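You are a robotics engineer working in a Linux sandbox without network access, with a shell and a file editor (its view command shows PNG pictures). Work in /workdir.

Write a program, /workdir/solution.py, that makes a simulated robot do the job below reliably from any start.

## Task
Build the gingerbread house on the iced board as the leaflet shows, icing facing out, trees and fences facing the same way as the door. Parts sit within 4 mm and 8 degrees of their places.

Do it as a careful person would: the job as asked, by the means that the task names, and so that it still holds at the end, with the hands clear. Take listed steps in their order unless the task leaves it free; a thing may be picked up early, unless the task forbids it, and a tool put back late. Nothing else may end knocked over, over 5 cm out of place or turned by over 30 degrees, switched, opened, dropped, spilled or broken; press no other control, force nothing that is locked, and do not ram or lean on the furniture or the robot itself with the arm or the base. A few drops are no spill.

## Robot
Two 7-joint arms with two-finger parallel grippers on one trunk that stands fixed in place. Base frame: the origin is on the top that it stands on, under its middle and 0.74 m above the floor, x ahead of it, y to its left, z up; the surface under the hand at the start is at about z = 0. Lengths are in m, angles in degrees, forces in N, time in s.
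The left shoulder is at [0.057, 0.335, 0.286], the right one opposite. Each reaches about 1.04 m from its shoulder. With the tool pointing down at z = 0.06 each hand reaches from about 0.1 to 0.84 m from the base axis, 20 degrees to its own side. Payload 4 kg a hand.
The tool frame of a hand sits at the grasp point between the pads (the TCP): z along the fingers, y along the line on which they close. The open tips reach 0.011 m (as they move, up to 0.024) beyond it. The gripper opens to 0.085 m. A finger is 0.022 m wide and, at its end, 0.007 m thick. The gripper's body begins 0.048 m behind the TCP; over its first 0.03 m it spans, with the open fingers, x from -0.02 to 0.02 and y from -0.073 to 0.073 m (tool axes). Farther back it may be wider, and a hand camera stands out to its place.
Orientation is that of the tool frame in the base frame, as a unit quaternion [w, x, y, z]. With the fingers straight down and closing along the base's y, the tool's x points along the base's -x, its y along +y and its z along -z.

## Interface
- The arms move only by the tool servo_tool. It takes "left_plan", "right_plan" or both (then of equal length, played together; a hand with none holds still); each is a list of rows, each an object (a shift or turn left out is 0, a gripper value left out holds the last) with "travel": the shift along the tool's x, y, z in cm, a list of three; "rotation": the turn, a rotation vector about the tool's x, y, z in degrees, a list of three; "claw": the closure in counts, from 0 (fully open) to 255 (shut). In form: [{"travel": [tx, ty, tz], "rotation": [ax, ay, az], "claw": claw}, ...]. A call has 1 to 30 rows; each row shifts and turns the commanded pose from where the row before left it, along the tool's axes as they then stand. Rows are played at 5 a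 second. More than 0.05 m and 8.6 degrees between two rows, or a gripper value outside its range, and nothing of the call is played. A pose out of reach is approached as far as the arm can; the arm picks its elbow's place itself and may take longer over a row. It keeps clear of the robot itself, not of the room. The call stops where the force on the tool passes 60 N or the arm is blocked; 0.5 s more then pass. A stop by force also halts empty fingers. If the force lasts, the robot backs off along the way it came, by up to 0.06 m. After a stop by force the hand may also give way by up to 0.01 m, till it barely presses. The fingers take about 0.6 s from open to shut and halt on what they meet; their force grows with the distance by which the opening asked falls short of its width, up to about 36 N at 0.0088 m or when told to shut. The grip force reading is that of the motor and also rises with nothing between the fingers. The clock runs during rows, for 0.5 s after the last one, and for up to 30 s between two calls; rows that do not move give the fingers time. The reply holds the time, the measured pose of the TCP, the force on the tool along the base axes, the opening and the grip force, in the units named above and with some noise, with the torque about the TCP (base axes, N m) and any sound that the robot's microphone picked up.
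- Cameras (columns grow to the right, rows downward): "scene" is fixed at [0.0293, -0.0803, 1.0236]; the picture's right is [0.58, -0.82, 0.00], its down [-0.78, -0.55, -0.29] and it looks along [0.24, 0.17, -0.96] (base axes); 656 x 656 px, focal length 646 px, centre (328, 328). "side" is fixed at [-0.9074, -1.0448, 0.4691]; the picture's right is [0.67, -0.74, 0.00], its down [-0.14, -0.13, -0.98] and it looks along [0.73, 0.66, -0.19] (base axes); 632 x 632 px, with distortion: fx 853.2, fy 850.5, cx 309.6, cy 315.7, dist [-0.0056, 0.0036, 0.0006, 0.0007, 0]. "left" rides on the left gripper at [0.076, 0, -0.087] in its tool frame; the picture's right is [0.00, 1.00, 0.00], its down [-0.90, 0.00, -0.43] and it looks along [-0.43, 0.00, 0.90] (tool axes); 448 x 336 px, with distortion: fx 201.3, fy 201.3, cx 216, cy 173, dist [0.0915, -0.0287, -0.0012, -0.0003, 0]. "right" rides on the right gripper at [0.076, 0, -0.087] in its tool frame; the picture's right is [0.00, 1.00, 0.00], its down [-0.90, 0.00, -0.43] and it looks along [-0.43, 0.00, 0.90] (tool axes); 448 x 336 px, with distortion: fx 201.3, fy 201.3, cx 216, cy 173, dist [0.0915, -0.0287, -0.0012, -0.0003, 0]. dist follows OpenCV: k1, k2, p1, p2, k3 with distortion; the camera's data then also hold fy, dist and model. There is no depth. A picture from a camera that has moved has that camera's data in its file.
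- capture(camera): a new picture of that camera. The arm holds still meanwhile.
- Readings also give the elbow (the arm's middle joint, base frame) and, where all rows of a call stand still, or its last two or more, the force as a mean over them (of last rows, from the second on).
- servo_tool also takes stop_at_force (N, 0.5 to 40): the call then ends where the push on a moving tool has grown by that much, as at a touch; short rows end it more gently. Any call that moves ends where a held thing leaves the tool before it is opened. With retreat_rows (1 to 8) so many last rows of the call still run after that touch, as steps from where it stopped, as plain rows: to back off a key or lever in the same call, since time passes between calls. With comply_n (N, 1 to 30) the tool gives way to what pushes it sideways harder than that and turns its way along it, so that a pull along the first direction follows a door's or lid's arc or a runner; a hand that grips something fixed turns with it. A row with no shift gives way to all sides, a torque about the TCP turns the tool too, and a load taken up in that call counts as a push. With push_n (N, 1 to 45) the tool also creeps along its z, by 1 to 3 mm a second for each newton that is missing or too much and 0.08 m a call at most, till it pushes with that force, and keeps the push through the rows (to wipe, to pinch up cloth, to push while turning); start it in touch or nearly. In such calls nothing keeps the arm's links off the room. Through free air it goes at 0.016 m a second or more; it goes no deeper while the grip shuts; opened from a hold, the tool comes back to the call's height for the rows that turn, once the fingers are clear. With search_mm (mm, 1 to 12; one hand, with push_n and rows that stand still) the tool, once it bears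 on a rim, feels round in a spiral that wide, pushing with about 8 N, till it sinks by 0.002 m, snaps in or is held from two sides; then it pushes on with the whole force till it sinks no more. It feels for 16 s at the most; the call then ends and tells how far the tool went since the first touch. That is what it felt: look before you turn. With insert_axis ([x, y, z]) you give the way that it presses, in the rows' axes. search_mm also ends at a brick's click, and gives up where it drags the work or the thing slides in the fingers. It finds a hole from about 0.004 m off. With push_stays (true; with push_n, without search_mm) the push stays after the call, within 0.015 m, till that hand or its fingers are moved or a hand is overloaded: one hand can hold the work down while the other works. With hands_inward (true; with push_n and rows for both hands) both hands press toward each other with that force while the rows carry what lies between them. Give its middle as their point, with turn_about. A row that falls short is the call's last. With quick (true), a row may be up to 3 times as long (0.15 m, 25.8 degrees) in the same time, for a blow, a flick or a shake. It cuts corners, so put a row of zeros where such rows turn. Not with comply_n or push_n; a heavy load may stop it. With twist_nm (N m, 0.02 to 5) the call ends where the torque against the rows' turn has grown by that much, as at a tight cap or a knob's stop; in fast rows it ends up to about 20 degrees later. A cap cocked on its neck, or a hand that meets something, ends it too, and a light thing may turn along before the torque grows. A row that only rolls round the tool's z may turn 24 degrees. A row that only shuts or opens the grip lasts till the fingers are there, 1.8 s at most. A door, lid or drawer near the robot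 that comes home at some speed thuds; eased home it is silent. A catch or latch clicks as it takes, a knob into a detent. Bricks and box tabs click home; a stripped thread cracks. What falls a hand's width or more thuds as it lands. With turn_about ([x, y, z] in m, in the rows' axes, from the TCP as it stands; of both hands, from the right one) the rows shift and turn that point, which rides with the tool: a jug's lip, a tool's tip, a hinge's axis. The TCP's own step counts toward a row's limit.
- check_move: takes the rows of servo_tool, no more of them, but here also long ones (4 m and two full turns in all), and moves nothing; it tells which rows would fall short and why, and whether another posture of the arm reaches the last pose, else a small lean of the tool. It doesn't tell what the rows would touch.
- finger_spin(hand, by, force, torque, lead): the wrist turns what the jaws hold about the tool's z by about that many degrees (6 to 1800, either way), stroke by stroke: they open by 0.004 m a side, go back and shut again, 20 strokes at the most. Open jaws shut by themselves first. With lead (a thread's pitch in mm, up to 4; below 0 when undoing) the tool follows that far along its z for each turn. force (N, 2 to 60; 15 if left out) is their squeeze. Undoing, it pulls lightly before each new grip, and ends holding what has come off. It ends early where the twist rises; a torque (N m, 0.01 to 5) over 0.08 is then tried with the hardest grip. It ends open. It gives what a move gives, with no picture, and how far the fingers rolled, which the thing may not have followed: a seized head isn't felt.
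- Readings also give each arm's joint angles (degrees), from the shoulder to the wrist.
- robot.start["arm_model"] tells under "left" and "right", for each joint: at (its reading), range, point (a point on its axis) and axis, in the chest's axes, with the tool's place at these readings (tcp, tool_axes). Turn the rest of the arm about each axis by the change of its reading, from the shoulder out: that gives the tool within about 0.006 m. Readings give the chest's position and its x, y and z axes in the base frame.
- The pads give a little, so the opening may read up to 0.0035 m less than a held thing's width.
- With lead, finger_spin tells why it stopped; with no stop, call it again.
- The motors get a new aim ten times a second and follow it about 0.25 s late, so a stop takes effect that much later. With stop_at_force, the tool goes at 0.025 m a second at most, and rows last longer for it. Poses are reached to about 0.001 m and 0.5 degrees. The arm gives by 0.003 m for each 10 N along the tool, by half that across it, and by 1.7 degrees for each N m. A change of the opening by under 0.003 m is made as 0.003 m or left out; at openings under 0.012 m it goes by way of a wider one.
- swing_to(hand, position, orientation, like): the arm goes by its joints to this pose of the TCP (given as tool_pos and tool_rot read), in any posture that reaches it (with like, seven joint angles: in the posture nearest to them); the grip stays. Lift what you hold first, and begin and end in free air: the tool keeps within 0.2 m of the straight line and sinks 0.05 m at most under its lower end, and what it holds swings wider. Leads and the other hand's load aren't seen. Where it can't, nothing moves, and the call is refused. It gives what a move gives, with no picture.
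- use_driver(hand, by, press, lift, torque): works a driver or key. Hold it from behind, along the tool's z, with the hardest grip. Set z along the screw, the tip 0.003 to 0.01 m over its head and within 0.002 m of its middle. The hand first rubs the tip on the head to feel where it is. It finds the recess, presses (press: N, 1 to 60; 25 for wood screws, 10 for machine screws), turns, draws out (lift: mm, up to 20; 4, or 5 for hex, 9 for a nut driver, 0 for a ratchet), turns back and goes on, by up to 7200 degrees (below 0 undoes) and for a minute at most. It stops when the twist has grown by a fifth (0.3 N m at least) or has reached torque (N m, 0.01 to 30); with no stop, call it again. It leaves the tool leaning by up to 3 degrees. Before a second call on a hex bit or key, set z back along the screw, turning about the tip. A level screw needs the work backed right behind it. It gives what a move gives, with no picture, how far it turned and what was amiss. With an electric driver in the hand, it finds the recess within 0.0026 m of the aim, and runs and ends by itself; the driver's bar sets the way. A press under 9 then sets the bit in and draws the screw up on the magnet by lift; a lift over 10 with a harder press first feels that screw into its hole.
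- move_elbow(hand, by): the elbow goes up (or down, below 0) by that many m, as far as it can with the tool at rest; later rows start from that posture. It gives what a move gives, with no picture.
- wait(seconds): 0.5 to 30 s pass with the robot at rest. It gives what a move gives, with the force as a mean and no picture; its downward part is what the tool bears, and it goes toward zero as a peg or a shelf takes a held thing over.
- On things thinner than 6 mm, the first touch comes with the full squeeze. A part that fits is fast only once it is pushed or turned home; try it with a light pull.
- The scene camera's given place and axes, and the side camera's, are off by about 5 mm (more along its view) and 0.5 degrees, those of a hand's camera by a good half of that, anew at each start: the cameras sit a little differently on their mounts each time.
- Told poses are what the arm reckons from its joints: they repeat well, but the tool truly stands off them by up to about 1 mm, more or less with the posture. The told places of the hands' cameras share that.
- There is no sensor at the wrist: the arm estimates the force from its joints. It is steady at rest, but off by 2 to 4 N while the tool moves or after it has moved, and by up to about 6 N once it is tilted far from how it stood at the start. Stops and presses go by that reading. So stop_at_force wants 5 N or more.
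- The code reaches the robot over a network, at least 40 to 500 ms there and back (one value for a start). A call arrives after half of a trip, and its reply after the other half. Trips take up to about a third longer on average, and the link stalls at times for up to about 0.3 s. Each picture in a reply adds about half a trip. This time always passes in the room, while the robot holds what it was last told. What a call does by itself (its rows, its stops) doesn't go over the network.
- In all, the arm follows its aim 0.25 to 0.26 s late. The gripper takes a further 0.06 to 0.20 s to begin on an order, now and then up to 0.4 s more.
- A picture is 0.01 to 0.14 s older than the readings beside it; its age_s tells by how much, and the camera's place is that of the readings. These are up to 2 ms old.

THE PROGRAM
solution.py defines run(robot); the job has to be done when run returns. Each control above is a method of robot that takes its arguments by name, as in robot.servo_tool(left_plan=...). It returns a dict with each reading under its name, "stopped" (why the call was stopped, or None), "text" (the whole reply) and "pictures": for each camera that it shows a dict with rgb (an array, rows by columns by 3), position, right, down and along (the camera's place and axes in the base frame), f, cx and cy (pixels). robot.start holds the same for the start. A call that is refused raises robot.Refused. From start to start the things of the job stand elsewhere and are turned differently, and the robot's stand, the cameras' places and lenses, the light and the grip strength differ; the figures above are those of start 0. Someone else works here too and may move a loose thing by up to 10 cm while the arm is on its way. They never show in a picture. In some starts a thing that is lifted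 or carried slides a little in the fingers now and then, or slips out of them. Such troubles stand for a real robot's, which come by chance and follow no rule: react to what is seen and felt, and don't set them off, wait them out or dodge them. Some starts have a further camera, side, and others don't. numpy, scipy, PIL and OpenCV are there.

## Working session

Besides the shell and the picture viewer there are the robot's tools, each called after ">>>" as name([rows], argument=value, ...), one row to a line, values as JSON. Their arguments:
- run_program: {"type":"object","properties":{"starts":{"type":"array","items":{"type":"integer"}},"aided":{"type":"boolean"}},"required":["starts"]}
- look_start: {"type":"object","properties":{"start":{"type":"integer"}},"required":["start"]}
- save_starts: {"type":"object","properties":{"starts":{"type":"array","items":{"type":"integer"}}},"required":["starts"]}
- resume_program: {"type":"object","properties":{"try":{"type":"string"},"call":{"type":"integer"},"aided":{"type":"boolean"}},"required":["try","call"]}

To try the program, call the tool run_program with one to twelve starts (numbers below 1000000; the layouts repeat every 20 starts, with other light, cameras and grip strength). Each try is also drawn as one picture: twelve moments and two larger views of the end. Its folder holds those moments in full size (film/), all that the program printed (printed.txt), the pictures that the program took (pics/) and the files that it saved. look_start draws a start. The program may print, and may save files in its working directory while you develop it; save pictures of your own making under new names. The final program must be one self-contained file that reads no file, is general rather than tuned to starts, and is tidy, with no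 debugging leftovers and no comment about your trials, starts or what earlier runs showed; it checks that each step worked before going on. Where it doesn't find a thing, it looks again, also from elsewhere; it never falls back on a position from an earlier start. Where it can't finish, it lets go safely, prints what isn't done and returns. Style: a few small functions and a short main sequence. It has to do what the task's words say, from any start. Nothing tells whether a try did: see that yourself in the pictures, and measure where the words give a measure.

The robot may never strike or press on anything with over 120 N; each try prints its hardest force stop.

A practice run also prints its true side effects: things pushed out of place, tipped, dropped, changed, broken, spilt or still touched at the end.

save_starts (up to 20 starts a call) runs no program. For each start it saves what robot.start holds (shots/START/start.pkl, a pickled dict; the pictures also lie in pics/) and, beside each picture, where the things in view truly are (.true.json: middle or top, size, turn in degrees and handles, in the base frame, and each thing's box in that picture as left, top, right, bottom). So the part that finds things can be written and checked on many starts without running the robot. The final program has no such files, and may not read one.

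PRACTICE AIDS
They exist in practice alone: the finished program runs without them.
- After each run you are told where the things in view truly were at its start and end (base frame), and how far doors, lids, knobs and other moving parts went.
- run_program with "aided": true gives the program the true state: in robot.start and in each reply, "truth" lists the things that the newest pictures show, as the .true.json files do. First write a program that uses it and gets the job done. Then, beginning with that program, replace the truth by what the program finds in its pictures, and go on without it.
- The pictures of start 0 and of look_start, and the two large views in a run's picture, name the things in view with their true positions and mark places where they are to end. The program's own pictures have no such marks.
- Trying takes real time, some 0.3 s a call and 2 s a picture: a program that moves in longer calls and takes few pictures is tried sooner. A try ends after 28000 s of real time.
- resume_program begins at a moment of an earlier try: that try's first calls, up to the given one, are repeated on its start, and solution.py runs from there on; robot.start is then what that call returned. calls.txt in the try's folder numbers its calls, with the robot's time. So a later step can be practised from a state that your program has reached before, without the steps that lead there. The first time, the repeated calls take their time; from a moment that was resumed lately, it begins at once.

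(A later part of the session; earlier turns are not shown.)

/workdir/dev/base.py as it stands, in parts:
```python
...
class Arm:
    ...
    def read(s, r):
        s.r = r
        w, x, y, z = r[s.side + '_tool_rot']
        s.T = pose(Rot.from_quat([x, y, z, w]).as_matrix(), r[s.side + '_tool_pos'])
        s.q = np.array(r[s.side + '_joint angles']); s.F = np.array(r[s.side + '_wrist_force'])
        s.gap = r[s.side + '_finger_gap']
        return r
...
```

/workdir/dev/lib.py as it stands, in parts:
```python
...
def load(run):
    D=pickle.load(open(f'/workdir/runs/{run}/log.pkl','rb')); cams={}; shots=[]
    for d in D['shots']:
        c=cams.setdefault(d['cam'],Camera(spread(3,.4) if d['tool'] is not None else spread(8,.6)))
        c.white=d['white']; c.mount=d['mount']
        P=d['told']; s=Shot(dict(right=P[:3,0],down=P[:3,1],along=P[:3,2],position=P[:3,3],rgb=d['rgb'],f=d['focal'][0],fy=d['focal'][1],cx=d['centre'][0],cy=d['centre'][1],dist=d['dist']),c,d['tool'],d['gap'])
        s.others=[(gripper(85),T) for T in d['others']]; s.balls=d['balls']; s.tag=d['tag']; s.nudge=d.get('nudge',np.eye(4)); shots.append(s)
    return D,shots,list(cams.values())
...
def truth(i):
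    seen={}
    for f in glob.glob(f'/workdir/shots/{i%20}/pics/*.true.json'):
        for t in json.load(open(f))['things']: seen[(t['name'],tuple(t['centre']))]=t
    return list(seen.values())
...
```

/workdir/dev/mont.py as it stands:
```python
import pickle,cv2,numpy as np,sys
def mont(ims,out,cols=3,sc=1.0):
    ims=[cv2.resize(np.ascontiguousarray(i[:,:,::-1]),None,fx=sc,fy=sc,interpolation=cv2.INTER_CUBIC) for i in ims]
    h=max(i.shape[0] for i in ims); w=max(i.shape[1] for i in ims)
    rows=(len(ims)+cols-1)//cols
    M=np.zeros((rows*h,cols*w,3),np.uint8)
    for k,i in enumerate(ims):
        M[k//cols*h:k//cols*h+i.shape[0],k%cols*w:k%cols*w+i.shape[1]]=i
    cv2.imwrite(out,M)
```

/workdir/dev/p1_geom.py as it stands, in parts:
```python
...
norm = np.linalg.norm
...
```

View /workdir/start0/pics/000_scene.png

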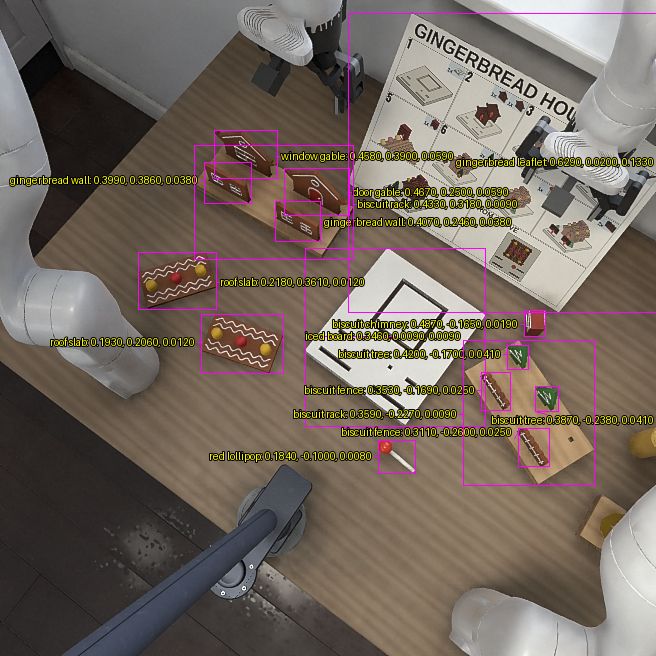

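```bash
cd /workdir/dev; cat > t8.py <<'EOF'
exec(open('lib.py').read())
names=set()
for i in range(20):
    th=truth(i); names|={t['name'] for t in th}
    s='%2d'%i
    for n,k in (('iced board','B'),('door gable','D'),('window gable','W'),('gingerbread wall','w'),('roof slab','S'),('biscuit chimney','C'),('biscuit tree','T'),('biscuit fence','F'),('red lollipop','L')):
        for t in th:
            if t['name']==n: s+=' %s(%d,%d,%d)'%(k,t['centre'][0]*1000,t['centre'][1]*1000,t['yaw'])
    print(s)
print(names)
print([t for t in truth(0) if t['name'] in('red lollipop','biscuit chimney','roof slab')])
EOF
python t8.py
```

```text
 0 B(346,9,-93) D(467,250,-86) W(458,390,-86) w(399,386,-86) w(407,246,-86) S(218,361,-126) S(193,206,-164) C(487,-165,-147) T(420,-170,-115) T(387,-238,-115) F(353,-169,-115) F(311,-260,-115) L(184,-100,176)
 1 B(239,-138,-88) D(371,52,-94) W(381,192,-94) w(321,196,-94) w(311,56,-94) S(56,182,-15) S(184,31,-77) C(404,-400,-86) T(289,-318,-85) T(296,-394,-85) F(232,-352,-85) F(241,-451,-85) L(393,-328,-68)
 2 B(228,-131,-97) D(353,76,-96) W(367,216,-96) w(307,222,-96) w(293,82,-96) S(157,186,-88) S(169,42,-83) C(56,-204,21) T(297,-314,-102) T(282,-389,-102) F(233,-330,-102) F(213,-428,-102) L(429,-382,82)
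 3 B(357,-27,-92) D(468,205,-95) W(480,344,-95) w(420,350,-95) w(409,210,-95) S(240,293,66) S(265,158,-57) C(230,-242,-150) T(415,-182,-90) T(415,-258,-90) F(355,-210,-90) F(355,-310,-90) L(542,-375,-109)
 4 B(391,-34,-85) D(404,189,-90) W(403,329,-90) w(343,328,-90) w(344,188,-90) S(242,359,-156) S(230,174,136) C(183,-325,82) T(381,-213,-85) T(388,-289,-85) F(324,-246,-85) F(332,-346,-85) L(513,-325,113)
 5 B(365,-30,-90) D(462,175,-92) W(467,315,-92) w(407,317,-92) w(402,177,-92) S(142,198,145) S(284,140,-91) C(196,-148,-137) T(340,-177,-59) T(379,-242,-59) F(303,-232,-59) F(355,-318,-59) L(488,-240,-14)
 6 B(400,-19,-88) D(468,196,-94) W(478,336,-94) w(418,340,-94) w(408,200,-94) S(208,293,158) S(275,150,-93) C(224,-209,50) T(390,-171,-83) T(400,-246,-83) F(334,-206,-83) F(347,-305,-83) L(515,-367,-70)
 7 B(350,30,-88) D(371,221,-101) W(399,358,-101) w(340,370,-101) w(313,232,-101) S(198,380,-83) S(62,119,96) C(143,-237,-171) T(389,-113,-84) T(397,-188,-84) F(332,-147,-84) F(343,-247,-84) L(111,-90,142)
 8 B(362,-120,-89) D(464,89,-91) W(466,229,-91) w(406,230,-91) w(404,90,-91) S(185,226,-18) S(134,51,63) C(484,-280,-174) T(415,-282,-90) T(415,-358,-90) F(355,-310,-90) F(355,-410,-90) L(195,-311,-103)
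 9 B(387,-130,-91) D(483,85,-89) W(479,225,-89) w(419,224,-89) w(423,84,-89) S(183,214,135) S(244,25,-83) C(128,-181,90) T(472,-303,-91) T(472,-379,-91) F(412,-330,-91) F(411,-430,-91) L(196,-160,-175)
10 B(404,20,-90) D(453,205,-91) W(456,345,-91) w(396,347,-91) w(393,207,-91) S(226,352,-136) S(134,179,-106) C(475,-339,5) T(405,-136,-104) T(386,-209,-104) F(340,-148,-104) F(315,-245,-104) L(349,-359,-11)
11 B(335,25,-94) D(446,223,-99) W(468,362,-99) w(409,371,-99) w(387,233,-99) S(260,366,78) S(238,244,-113) C(103,-48,-30) T(329,-149,-87) T(333,-225,-87) F(271,-181,-87) F(277,-281,-87) L(421,-211,-136)
12 B(290,116,-85) D(410,310,-90) W(410,450,-90) w(350,450,-90) w(350,310,-90) S(83,474,154) S(251,278,-85) C(137,-137,9) T(295,-61,-100) T(282,-136,-100) F(231,-79,-100) F(214,-177,-100) L(91,-3,-165)
13 B(333,-31,-85) D(474,164,-95) W(485,304,-95) w(425,309,-95) w(414,169,-95) S(301,328,115) S(274,176,-111) C(210,-350,93) T(432,-224,-83) T(442,-299,-83) F(376,-259,-83) F(389,-358,-83) L(175,-178,-103)
14 B(326,30,-91) D(429,234,-86) W(418,374,-86) w(358,369,-86) w(369,230,-86) S(215,366,-98) S(154,215,-84) C(120,89,106) T(359,-165,-91) T(358,-241,-91) F(298,-193,-91) F(297,-293,-91) L(101,-151,-95)
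15 B(336,-81,-84) D(413,135,-88) W(408,275,-88) w(348,273,-88) w(353,133,-88) S(170,221,-142) S(149,101,-95) C(188,-312,147) T(363,-258,-86) T(368,-333,-86) F(305,-290,-86) F(312,-390,-86) L(406,-283,-153)
16 B(390,-44,-91) D(454,165,-92) W(460,305,-92) w(400,308,-92) w(394,168,-92) S(255,315,-149) S(217,149,-78) C(195,-222,-53) T(467,-194,-90) T(466,-270,-90) F(407,-222,-90) F(406,-322,-90) L(313,-324,-138)
17 B(361,-39,90) D(436,171,-95) W(447,311,-95) w(387,316,-95) w(376,176,-95) S(252,349,-40) S(145,97,172) C(423,-343,70) T(336,-202,-87) T(340,-278,-87) F(278,-233,-87) F(283,-333,-87) L(186,-69,-96)
18 B(390,-131,-98) D(460,107,-95) W(472,247,-95) w(412,252,-95) w(400,113,-95) S(175,224,179) S(158,-3,-127) C(177,-314,47) T(448,-320,-90) T(448,-396,-90) F(388,-348,-90) F(388,-448,-90) L(291,-360,130)
19 B(399,-38,-89) D(455,176,-98) W(474,315,-98) w(415,323,-98) w(396,184,-98) S(280,328,100) S(274,128,-71) C(170,-195,-98) T(415,-182,-90) T(415,-258,-90) F(355,-210,-90) F(355,-310,-90) L(236,-383,136)
{'iced board', 'window gable', 'door gable', 'biscuit tree', 'clear barrel', 'red lollipop', 'biscuit fence', 'biscuit chimney', 'biscuit rack', 'gingerbread leaflet', 'roof slab', 'chilled dough log', 'gingerbread wall'}
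[{'name': 'red lollipop', 'centre': [0.184, -0.1, 0.008], 'size': [0.022, 0.022, 0.068], 'yaw': 176.0, 'tilt': 82, 'foot_top_z': [-0.008, 0.023]}, {'name': 'roof slab', 'centre': [0.218, 0.361, 0.012], 'size': [0.066, 0.118, 0.024], 'yaw': -126.0, 'tilt': 0, 'foot_top_z': [0.0, 0.024]}, {'name': 'roof slab', 'centre': [0.193, 0.206, 0.012], 'size': [0.066, 0.118, 0.024], 'yaw': -164.0, 'tilt': 0, 'foot_top_z': [0.0, 0.024]}, {'name': 'biscuit chimney', 'centre': [0.487, -0.165, 0.019], 'size': [0.032, 0.022, 0.038], 'yaw': -147.0, 'tilt': 0, 'foot_top_z': [0.0, 0.038], 'box': [-22, 122, -14, 132]}]
```

```bash
cd /workdir/dev; python - <<'EOF'
import cv2, numpy as np
ims=[cv2.imread(f'/workdir/shots/{i}/pics/000_scene.png') for i in range(20)]
M=np.concatenate([np.concatenate([cv2.resize(ims[r*5+c],(400,400),interpolation=cv2.INTER_AREA) for c in range(5)],1) for r in range(4)],0)
cv2.imwrite('../v/a.png',M)
EOF
ls ../v | head -50
```

```text
a.png
b.png
m0.png
m12.png
m16.png
m4.png
m8.png
```

View /workdir/v/a.png

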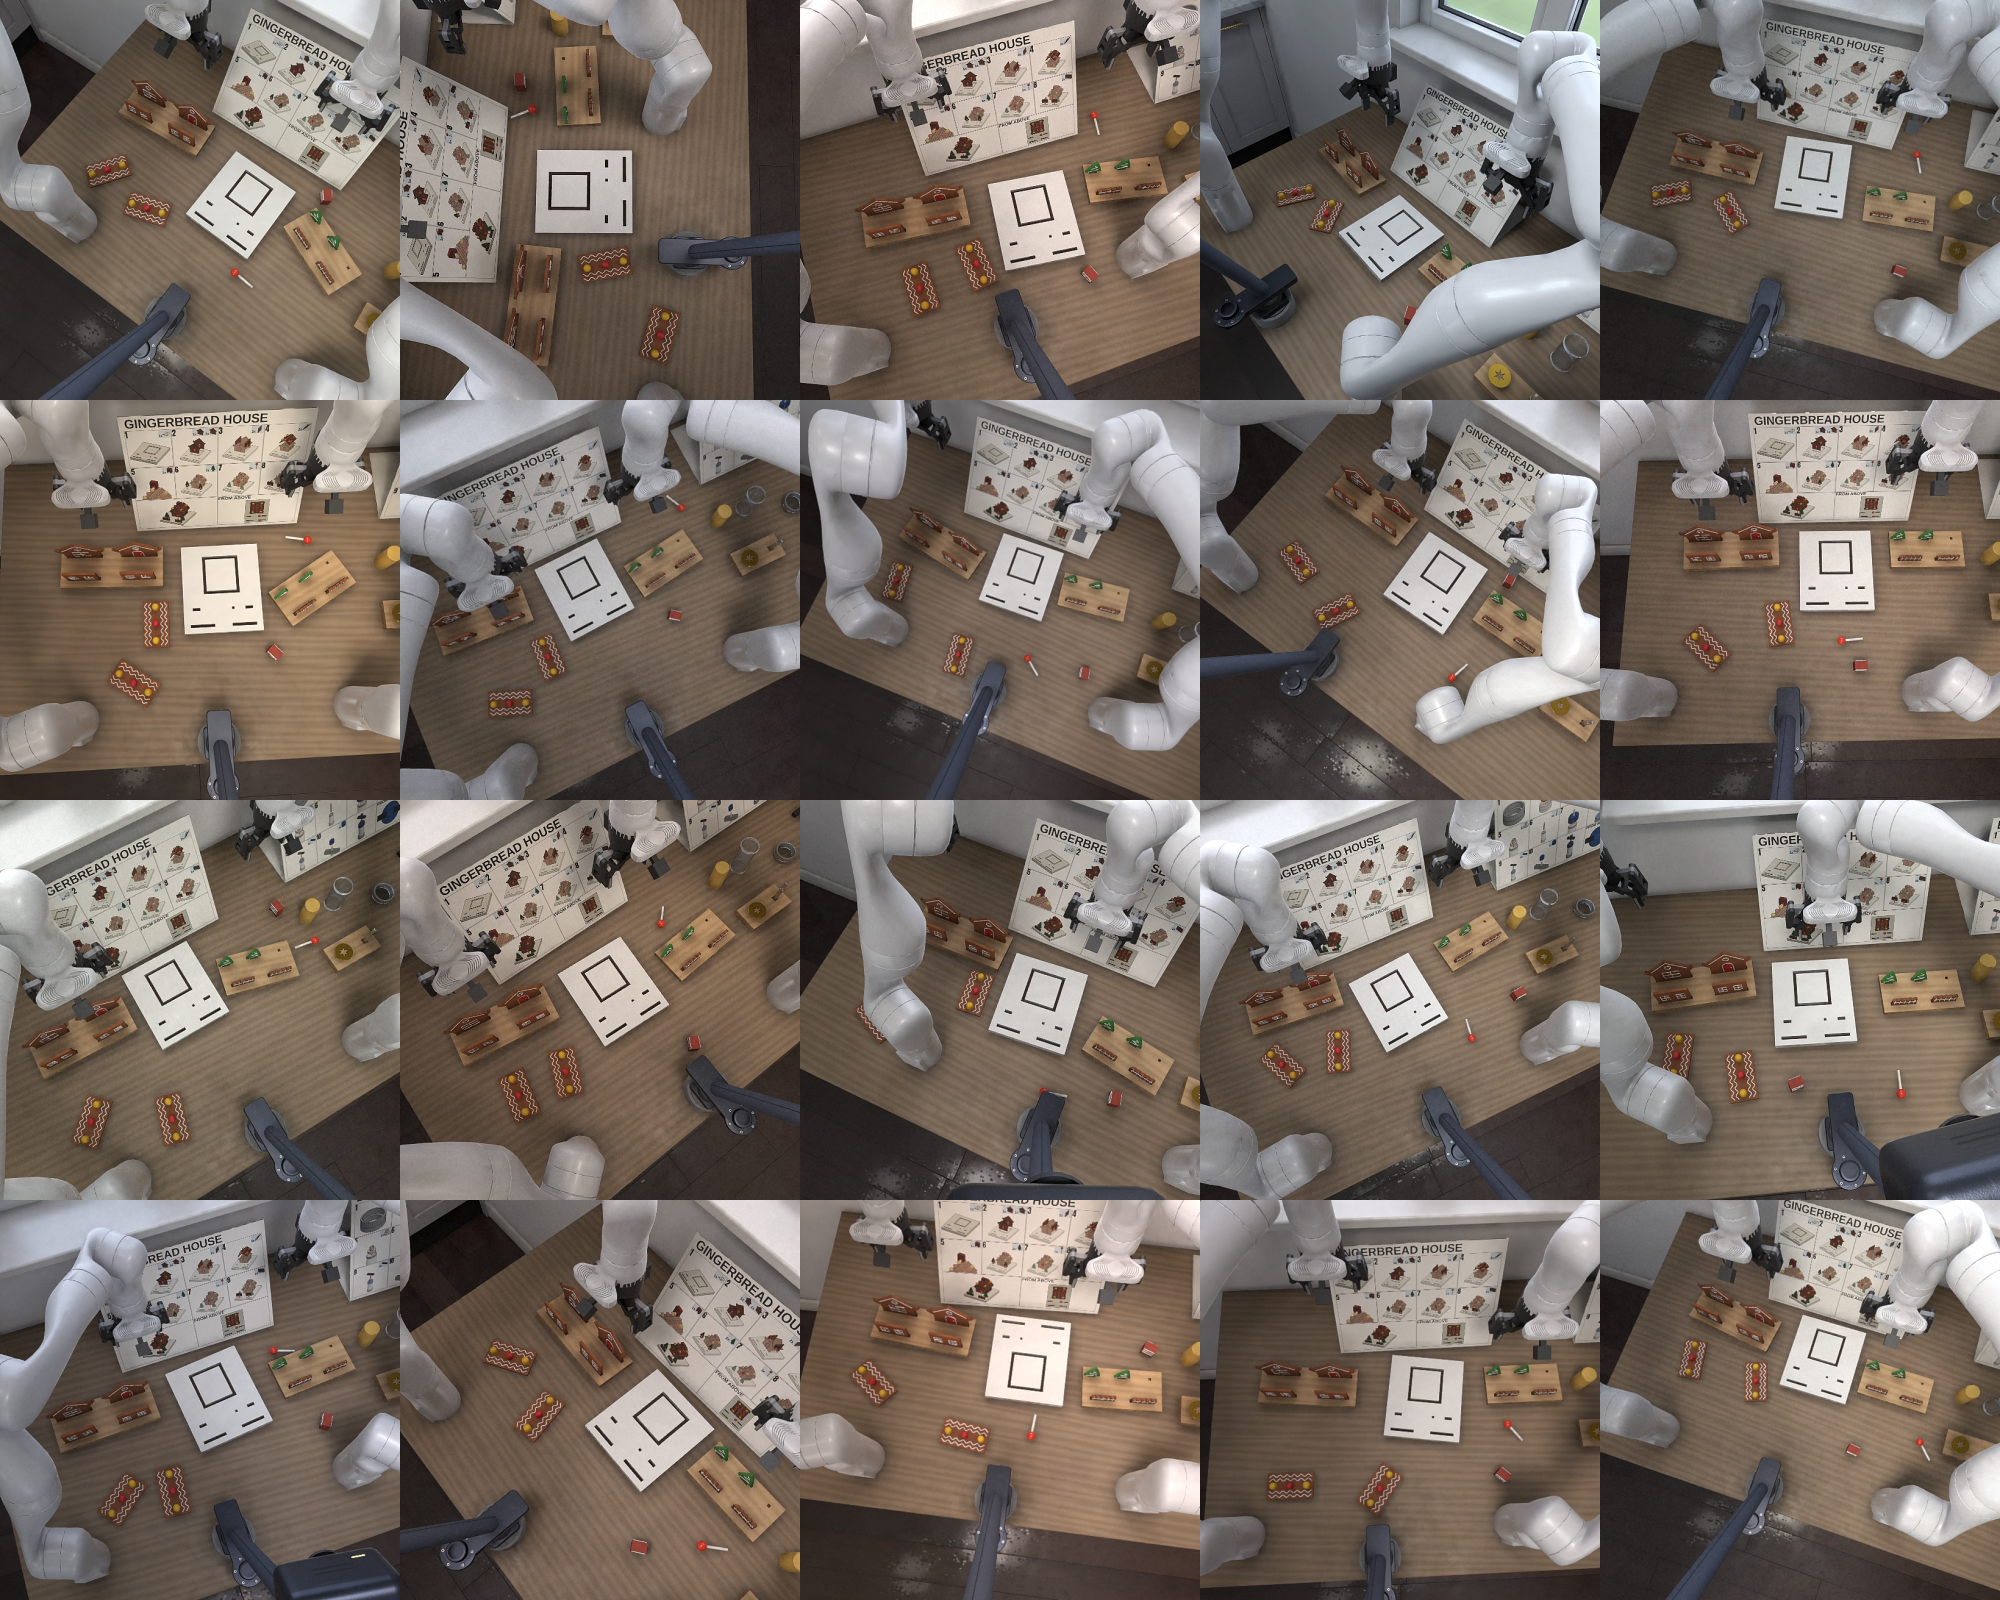

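```bash
cd /workdir/dev; cat > t8.py <<'EOF'
exec(open('lib.py').read())
for i in range(20):
    th=truth(i); s='%2d'%i
    parts=[t for t in th if t['name'] in ('biscuit chimney','biscuit tree','biscuit fence','red lollipop')]
    for t in th:
        if t['name'] in ('clear barrel','chilled dough log'):
            d=sorted((round(norm(np.subtract(p['centre'][:2],t['centre'][:2]))*1000),p['name'][-7:]) for p in parts)[:2]
            s+=' %s %s %s %s'%(t['name'][-6:],t['centre'],t['size'],d)
        if t['name']=='gingerbread leaflet': s+=' leaf %s %s'%(t['centre'][:2],t['yaw'])
    print(s)
EOF
python t8.py; python - <<'EOF'
import pickle
s=pickle.load(open('/workdir/shots/0/start.pkl','rb'))
print(s.keys()); print(s['arm_model']['left'])
for i in range(20):
    s=pickle.load(open(f'/workdir/shots/{i}/start.pkl','rb'))
    print(i,s['chest position'],s['arm_model']['left']['point'][0],s['arm_model']['right']['point'][0],s['left_tool_pos'],s['right_tool_pos'],list(s['pictures']))
EOF
```

```text
 0 leaf [0.629, 0.02] -90.0
 1 leaf [0.529, -0.13] -90.0 gh log [0.315, -0.55, 0.04] [0.039, 0.039, 0.08] [(124, 't fence'), (157, 'it tree')]
 2 leaf [0.519, -0.117] -92.0 gh log [0.315, -0.55, 0.04] [0.039, 0.039, 0.08] [(159, 't fence'), (164, 'it tree')]
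 3 gh log [0.415, -0.45, 0.04] [0.039, 0.039, 0.08] [(147, 'ollipop'), (152, 't fence')] leaf [0.629, -0.03] -90.0
 4 leaf [0.629, -0.03] -90.0
 5 leaf [0.629, -0.03] -90.0
 6 leaf [0.628, 0.01] -90.0
 7 leaf [0.579, 0.066] -91.0
 8 leaf [0.617, -0.174] -91.0
 9 leaf [0.629, -0.13] -90.0
10 gh log [0.415, -0.4, 0.04] [0.039, 0.039, 0.08] [(78, 'ollipop'), (86, 'chimney')] barrel [0.415, -0.49, 0.05] [0.048, 0.048, 0.1] [(147, 'ollipop'), (162, 'chimney')]
11 leaf [0.616, 0.04] -91.0
12 leaf [0.553, 0.067] -90.0
13 gh log [0.415, -0.45, 0.04] [0.039, 0.039, 0.08] [(96, 't fence'), (153, 'it tree')]
14 leaf [0.577, -0.068] -91.0
15 leaf [0.579, -0.08] -90.0
16 leaf [0.627, -0.051] -89.0
17 leaf [0.599, 0.007] -87.0
18 leaf [0.63, -0.116] -89.0 gh log [0.415, -0.55, 0.04] [0.039, 0.039, 0.08] [(106, 't fence'), (157, 'it tree')]
19 leaf [0.629, -0.03] -90.0
dict_keys(['stopped', 'text', 'time', 'left_tool_pos', 'left_tool_rot', 'left_wrist_force', 'left_ft_torque', 'left_finger_gap', 'left_finger_force', 'left_joint angles', 'left_elbow', 'right_tool_pos', 'right_tool_rot', 'right_wrist_force', 'right_ft_torque', 'right_finger_gap', 'right_finger_force', 'right_joint angles', 'right_elbow', 'chest position', 'chest axes', 'pictures', 'arm_model'])
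{'at': [-30.1, 27.95, -61.73, 87.09, 24.8, 79.8, 146.74], 'range': [[-175.0, 175.0], [-126.0, 126.0], [-175.0, 175.0], [2.0, 145.0], [-175.0, 175.0], [-117.0, 117.0], [-175.0, 175.0]], 'point': [[0.06, 0.33, -0.1283], [0.0573, 0.3347, 0.0], [0.1394, 0.3896, 0.1859], [0.222, 0.434, 0.3743], [0.3908, 0.3164, 0.3401], [0.4779, 0.2591, 0.3214], [0.4778, 0.259, 0.1539]], 'axis': [[0.0, 0.0, -1.0], [-0.5015, 0.8651, 0.0], [0.4055, 0.2351, 0.8833], [0.4356, 0.7999, -0.4129], [0.8232, -0.5395, -0.1768], [0.5481, 0.8364, 0.0], [0.0001, -0.0001, -1.0]], 'slides': [False, False, False, False, False, False, False], 'tcp': [0.4778, 0.2589, 0.0119], 'tool_axes': [[-1.0, -0.0004, -0.0001], [-0.0004, 1.0, -0.0001], [0.0001, -0.0001, -1.0]]}
0 [-0.0, 0.0001, 0.2858] [0.06, 0.33, -0.1283] [0.06, -0.33, -0.1283] [0.4776, 0.2588, 0.2979] [0.5362, -0.0858, 0.288] ['scene', 'right', 'left', 'side']
1 [-0.0, 0.0001, 0.2858] [0.06, 0.33, -0.1283] [0.06, -0.33, -0.1283] [0.5434, 0.0013, 0.316] [0.4767, -0.407, 0.2539] ['scene', 'right', 'left', 'side']
2 [-0.0, 0.0001, 0.286] [0.06, 0.33, -0.1283] [0.06, -0.33, -0.1283] [0.4557, 0.0583, 0.2748] [0.4006, -0.3674, 0.329] ['scene', 'right', 'left', 'side']
3 [-0.0, -0.0001, 0.2858] [0.06, 0.33, -0.1283] [0.06, -0.33, -0.1283] [0.4447, 0.1174, 0.3035] [0.4662, -0.2794, 0.2907] ['scene', 'right', 'left', 'side']
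4 [0.0, -0.0002, 0.2859] [0.06, 0.33, -0.1283] [0.06, -0.33, -0.1283] [0.4422, 0.1261, 0.299] [0.5012, -0.2097, 0.2892] ['scene', 'right', 'left', 'side']
5 [-0.0, 0.0003, 0.2859] [0.06, 0.33, -0.1283] [0.06, -0.33, -0.1283] [0.4999, 0.213, 0.2559] [0.5019, -0.209, 0.2628] ['scene', 'right', 'left', 'side']
6 [0.0002, 0.0, 0.2858] [0.06, 0.33, -0.1283] [0.06, -0.33, -0.1283] [0.436, 0.1457, 0.3271] [0.5041, -0.205, 0.2611] ['scene', 'right', 'left', 'side']
7 [-0.0, -0.0002, 0.2858] [0.06, 0.33, -0.1283] [0.06, -0.33, -0.1283] [0.509, 0.3653, 0.2866] [0.4549, -0.0673, 0.2571] ['scene', 'right', 'left', 'side']
8 [-0.0, -0.0001, 0.2857] [0.06, 0.33, -0.1283] [0.06, -0.33, -0.1283] [0.4572, 0.051, 0.2654] [0.4653, -0.2802, 0.2437] ['scene', 'right', 'left', 'side']
9 [0.0001, -0.0002, 0.2858] [0.06, 0.33, -0.1283] [0.06, -0.33, -0.1283] [0.4409, 0.129, 0.3134] [0.47, -0.2731, 0.3342] ['scene', 'right', 'left', 'side']
10 [0.0, -0.0, 0.2858] [0.06, 0.33, -0.1283] [0.06, -0.33, -0.1283] [0.4196, 0.1888, 0.3398] [0.5421, -0.3027, 0.2404] ['scene', 'right', 'left', 'side']
11 [-0.0, -0.0, 0.2858] [0.06, 0.33, -0.1283] [0.06, -0.33, -0.1283] [0.4644, 0.2824, 0.2698] [0.4522, -0.0833, 0.305] ['scene', 'right', 'left', 'side']
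12 [-0.0001, 0.0001, 0.2859] [0.06, 0.33, -0.1283] [0.06, -0.33, -0.1283] [0.428, 0.4581, 0.2972] [0.3728, 0.0504, 0.2769] ['scene', 'right', 'left', 'side']
13 [-0.0001, -0.0, 0.2859] [0.06, 0.33, -0.1283] [0.06, -0.33, -0.1283] [0.431, 0.1604, 0.3075] [0.484, -0.2479, 0.2856] ['scene', 'right', 'left', 'side']
14 [0.0001, 0.0002, 0.2859] [0.06, 0.33, -0.1283] [0.06, -0.33, -0.1283] [0.4194, 0.4036, 0.3395] [0.3763, 0.0098, 0.2575] ['scene', 'right', 'left', 'side']
15 [0.0002, 0.0001, 0.2859] [0.06, 0.33, -0.1283] [0.06, -0.33, -0.1283] [0.4543, 0.0703, 0.2509] [0.4502, -0.3056, 0.3291] ['scene', 'right', 'left', 'side']
16 [-0.0002, 0.0001, 0.2858] [0.06, 0.33, -0.1283] [0.06, -0.33, -0.1283] [0.4408, 0.1302, 0.2466] [0.483, -0.2504, 0.2396] ['scene', 'right', 'left', 'side']
17 [0.0001, 0.0001, 0.2858] [0.06, 0.33, -0.1283] [0.06, -0.33, -0.1283] [0.477, 0.2599, 0.261] [0.4346, -0.1494, 0.2956] ['scene', 'right', 'left', 'side']
18 [0.0001, -0.0001, 0.2858] [0.06, 0.33, -0.1283] [0.06, -0.33, -0.1283] [0.5393, 0.0641, 0.3335] [0.4432, -0.3159, 0.2816] ['scene', 'right', 'left', 'side']
19 [-0.0, -0.0003, 0.2857] [0.06, 0.33, -0.1283] [0.06, -0.33, -0.1283] [0.4323, 0.1563, 0.3389] [0.4288, -0.1666, 0.2828] ['scene', 'right', 'left', 'side']
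```

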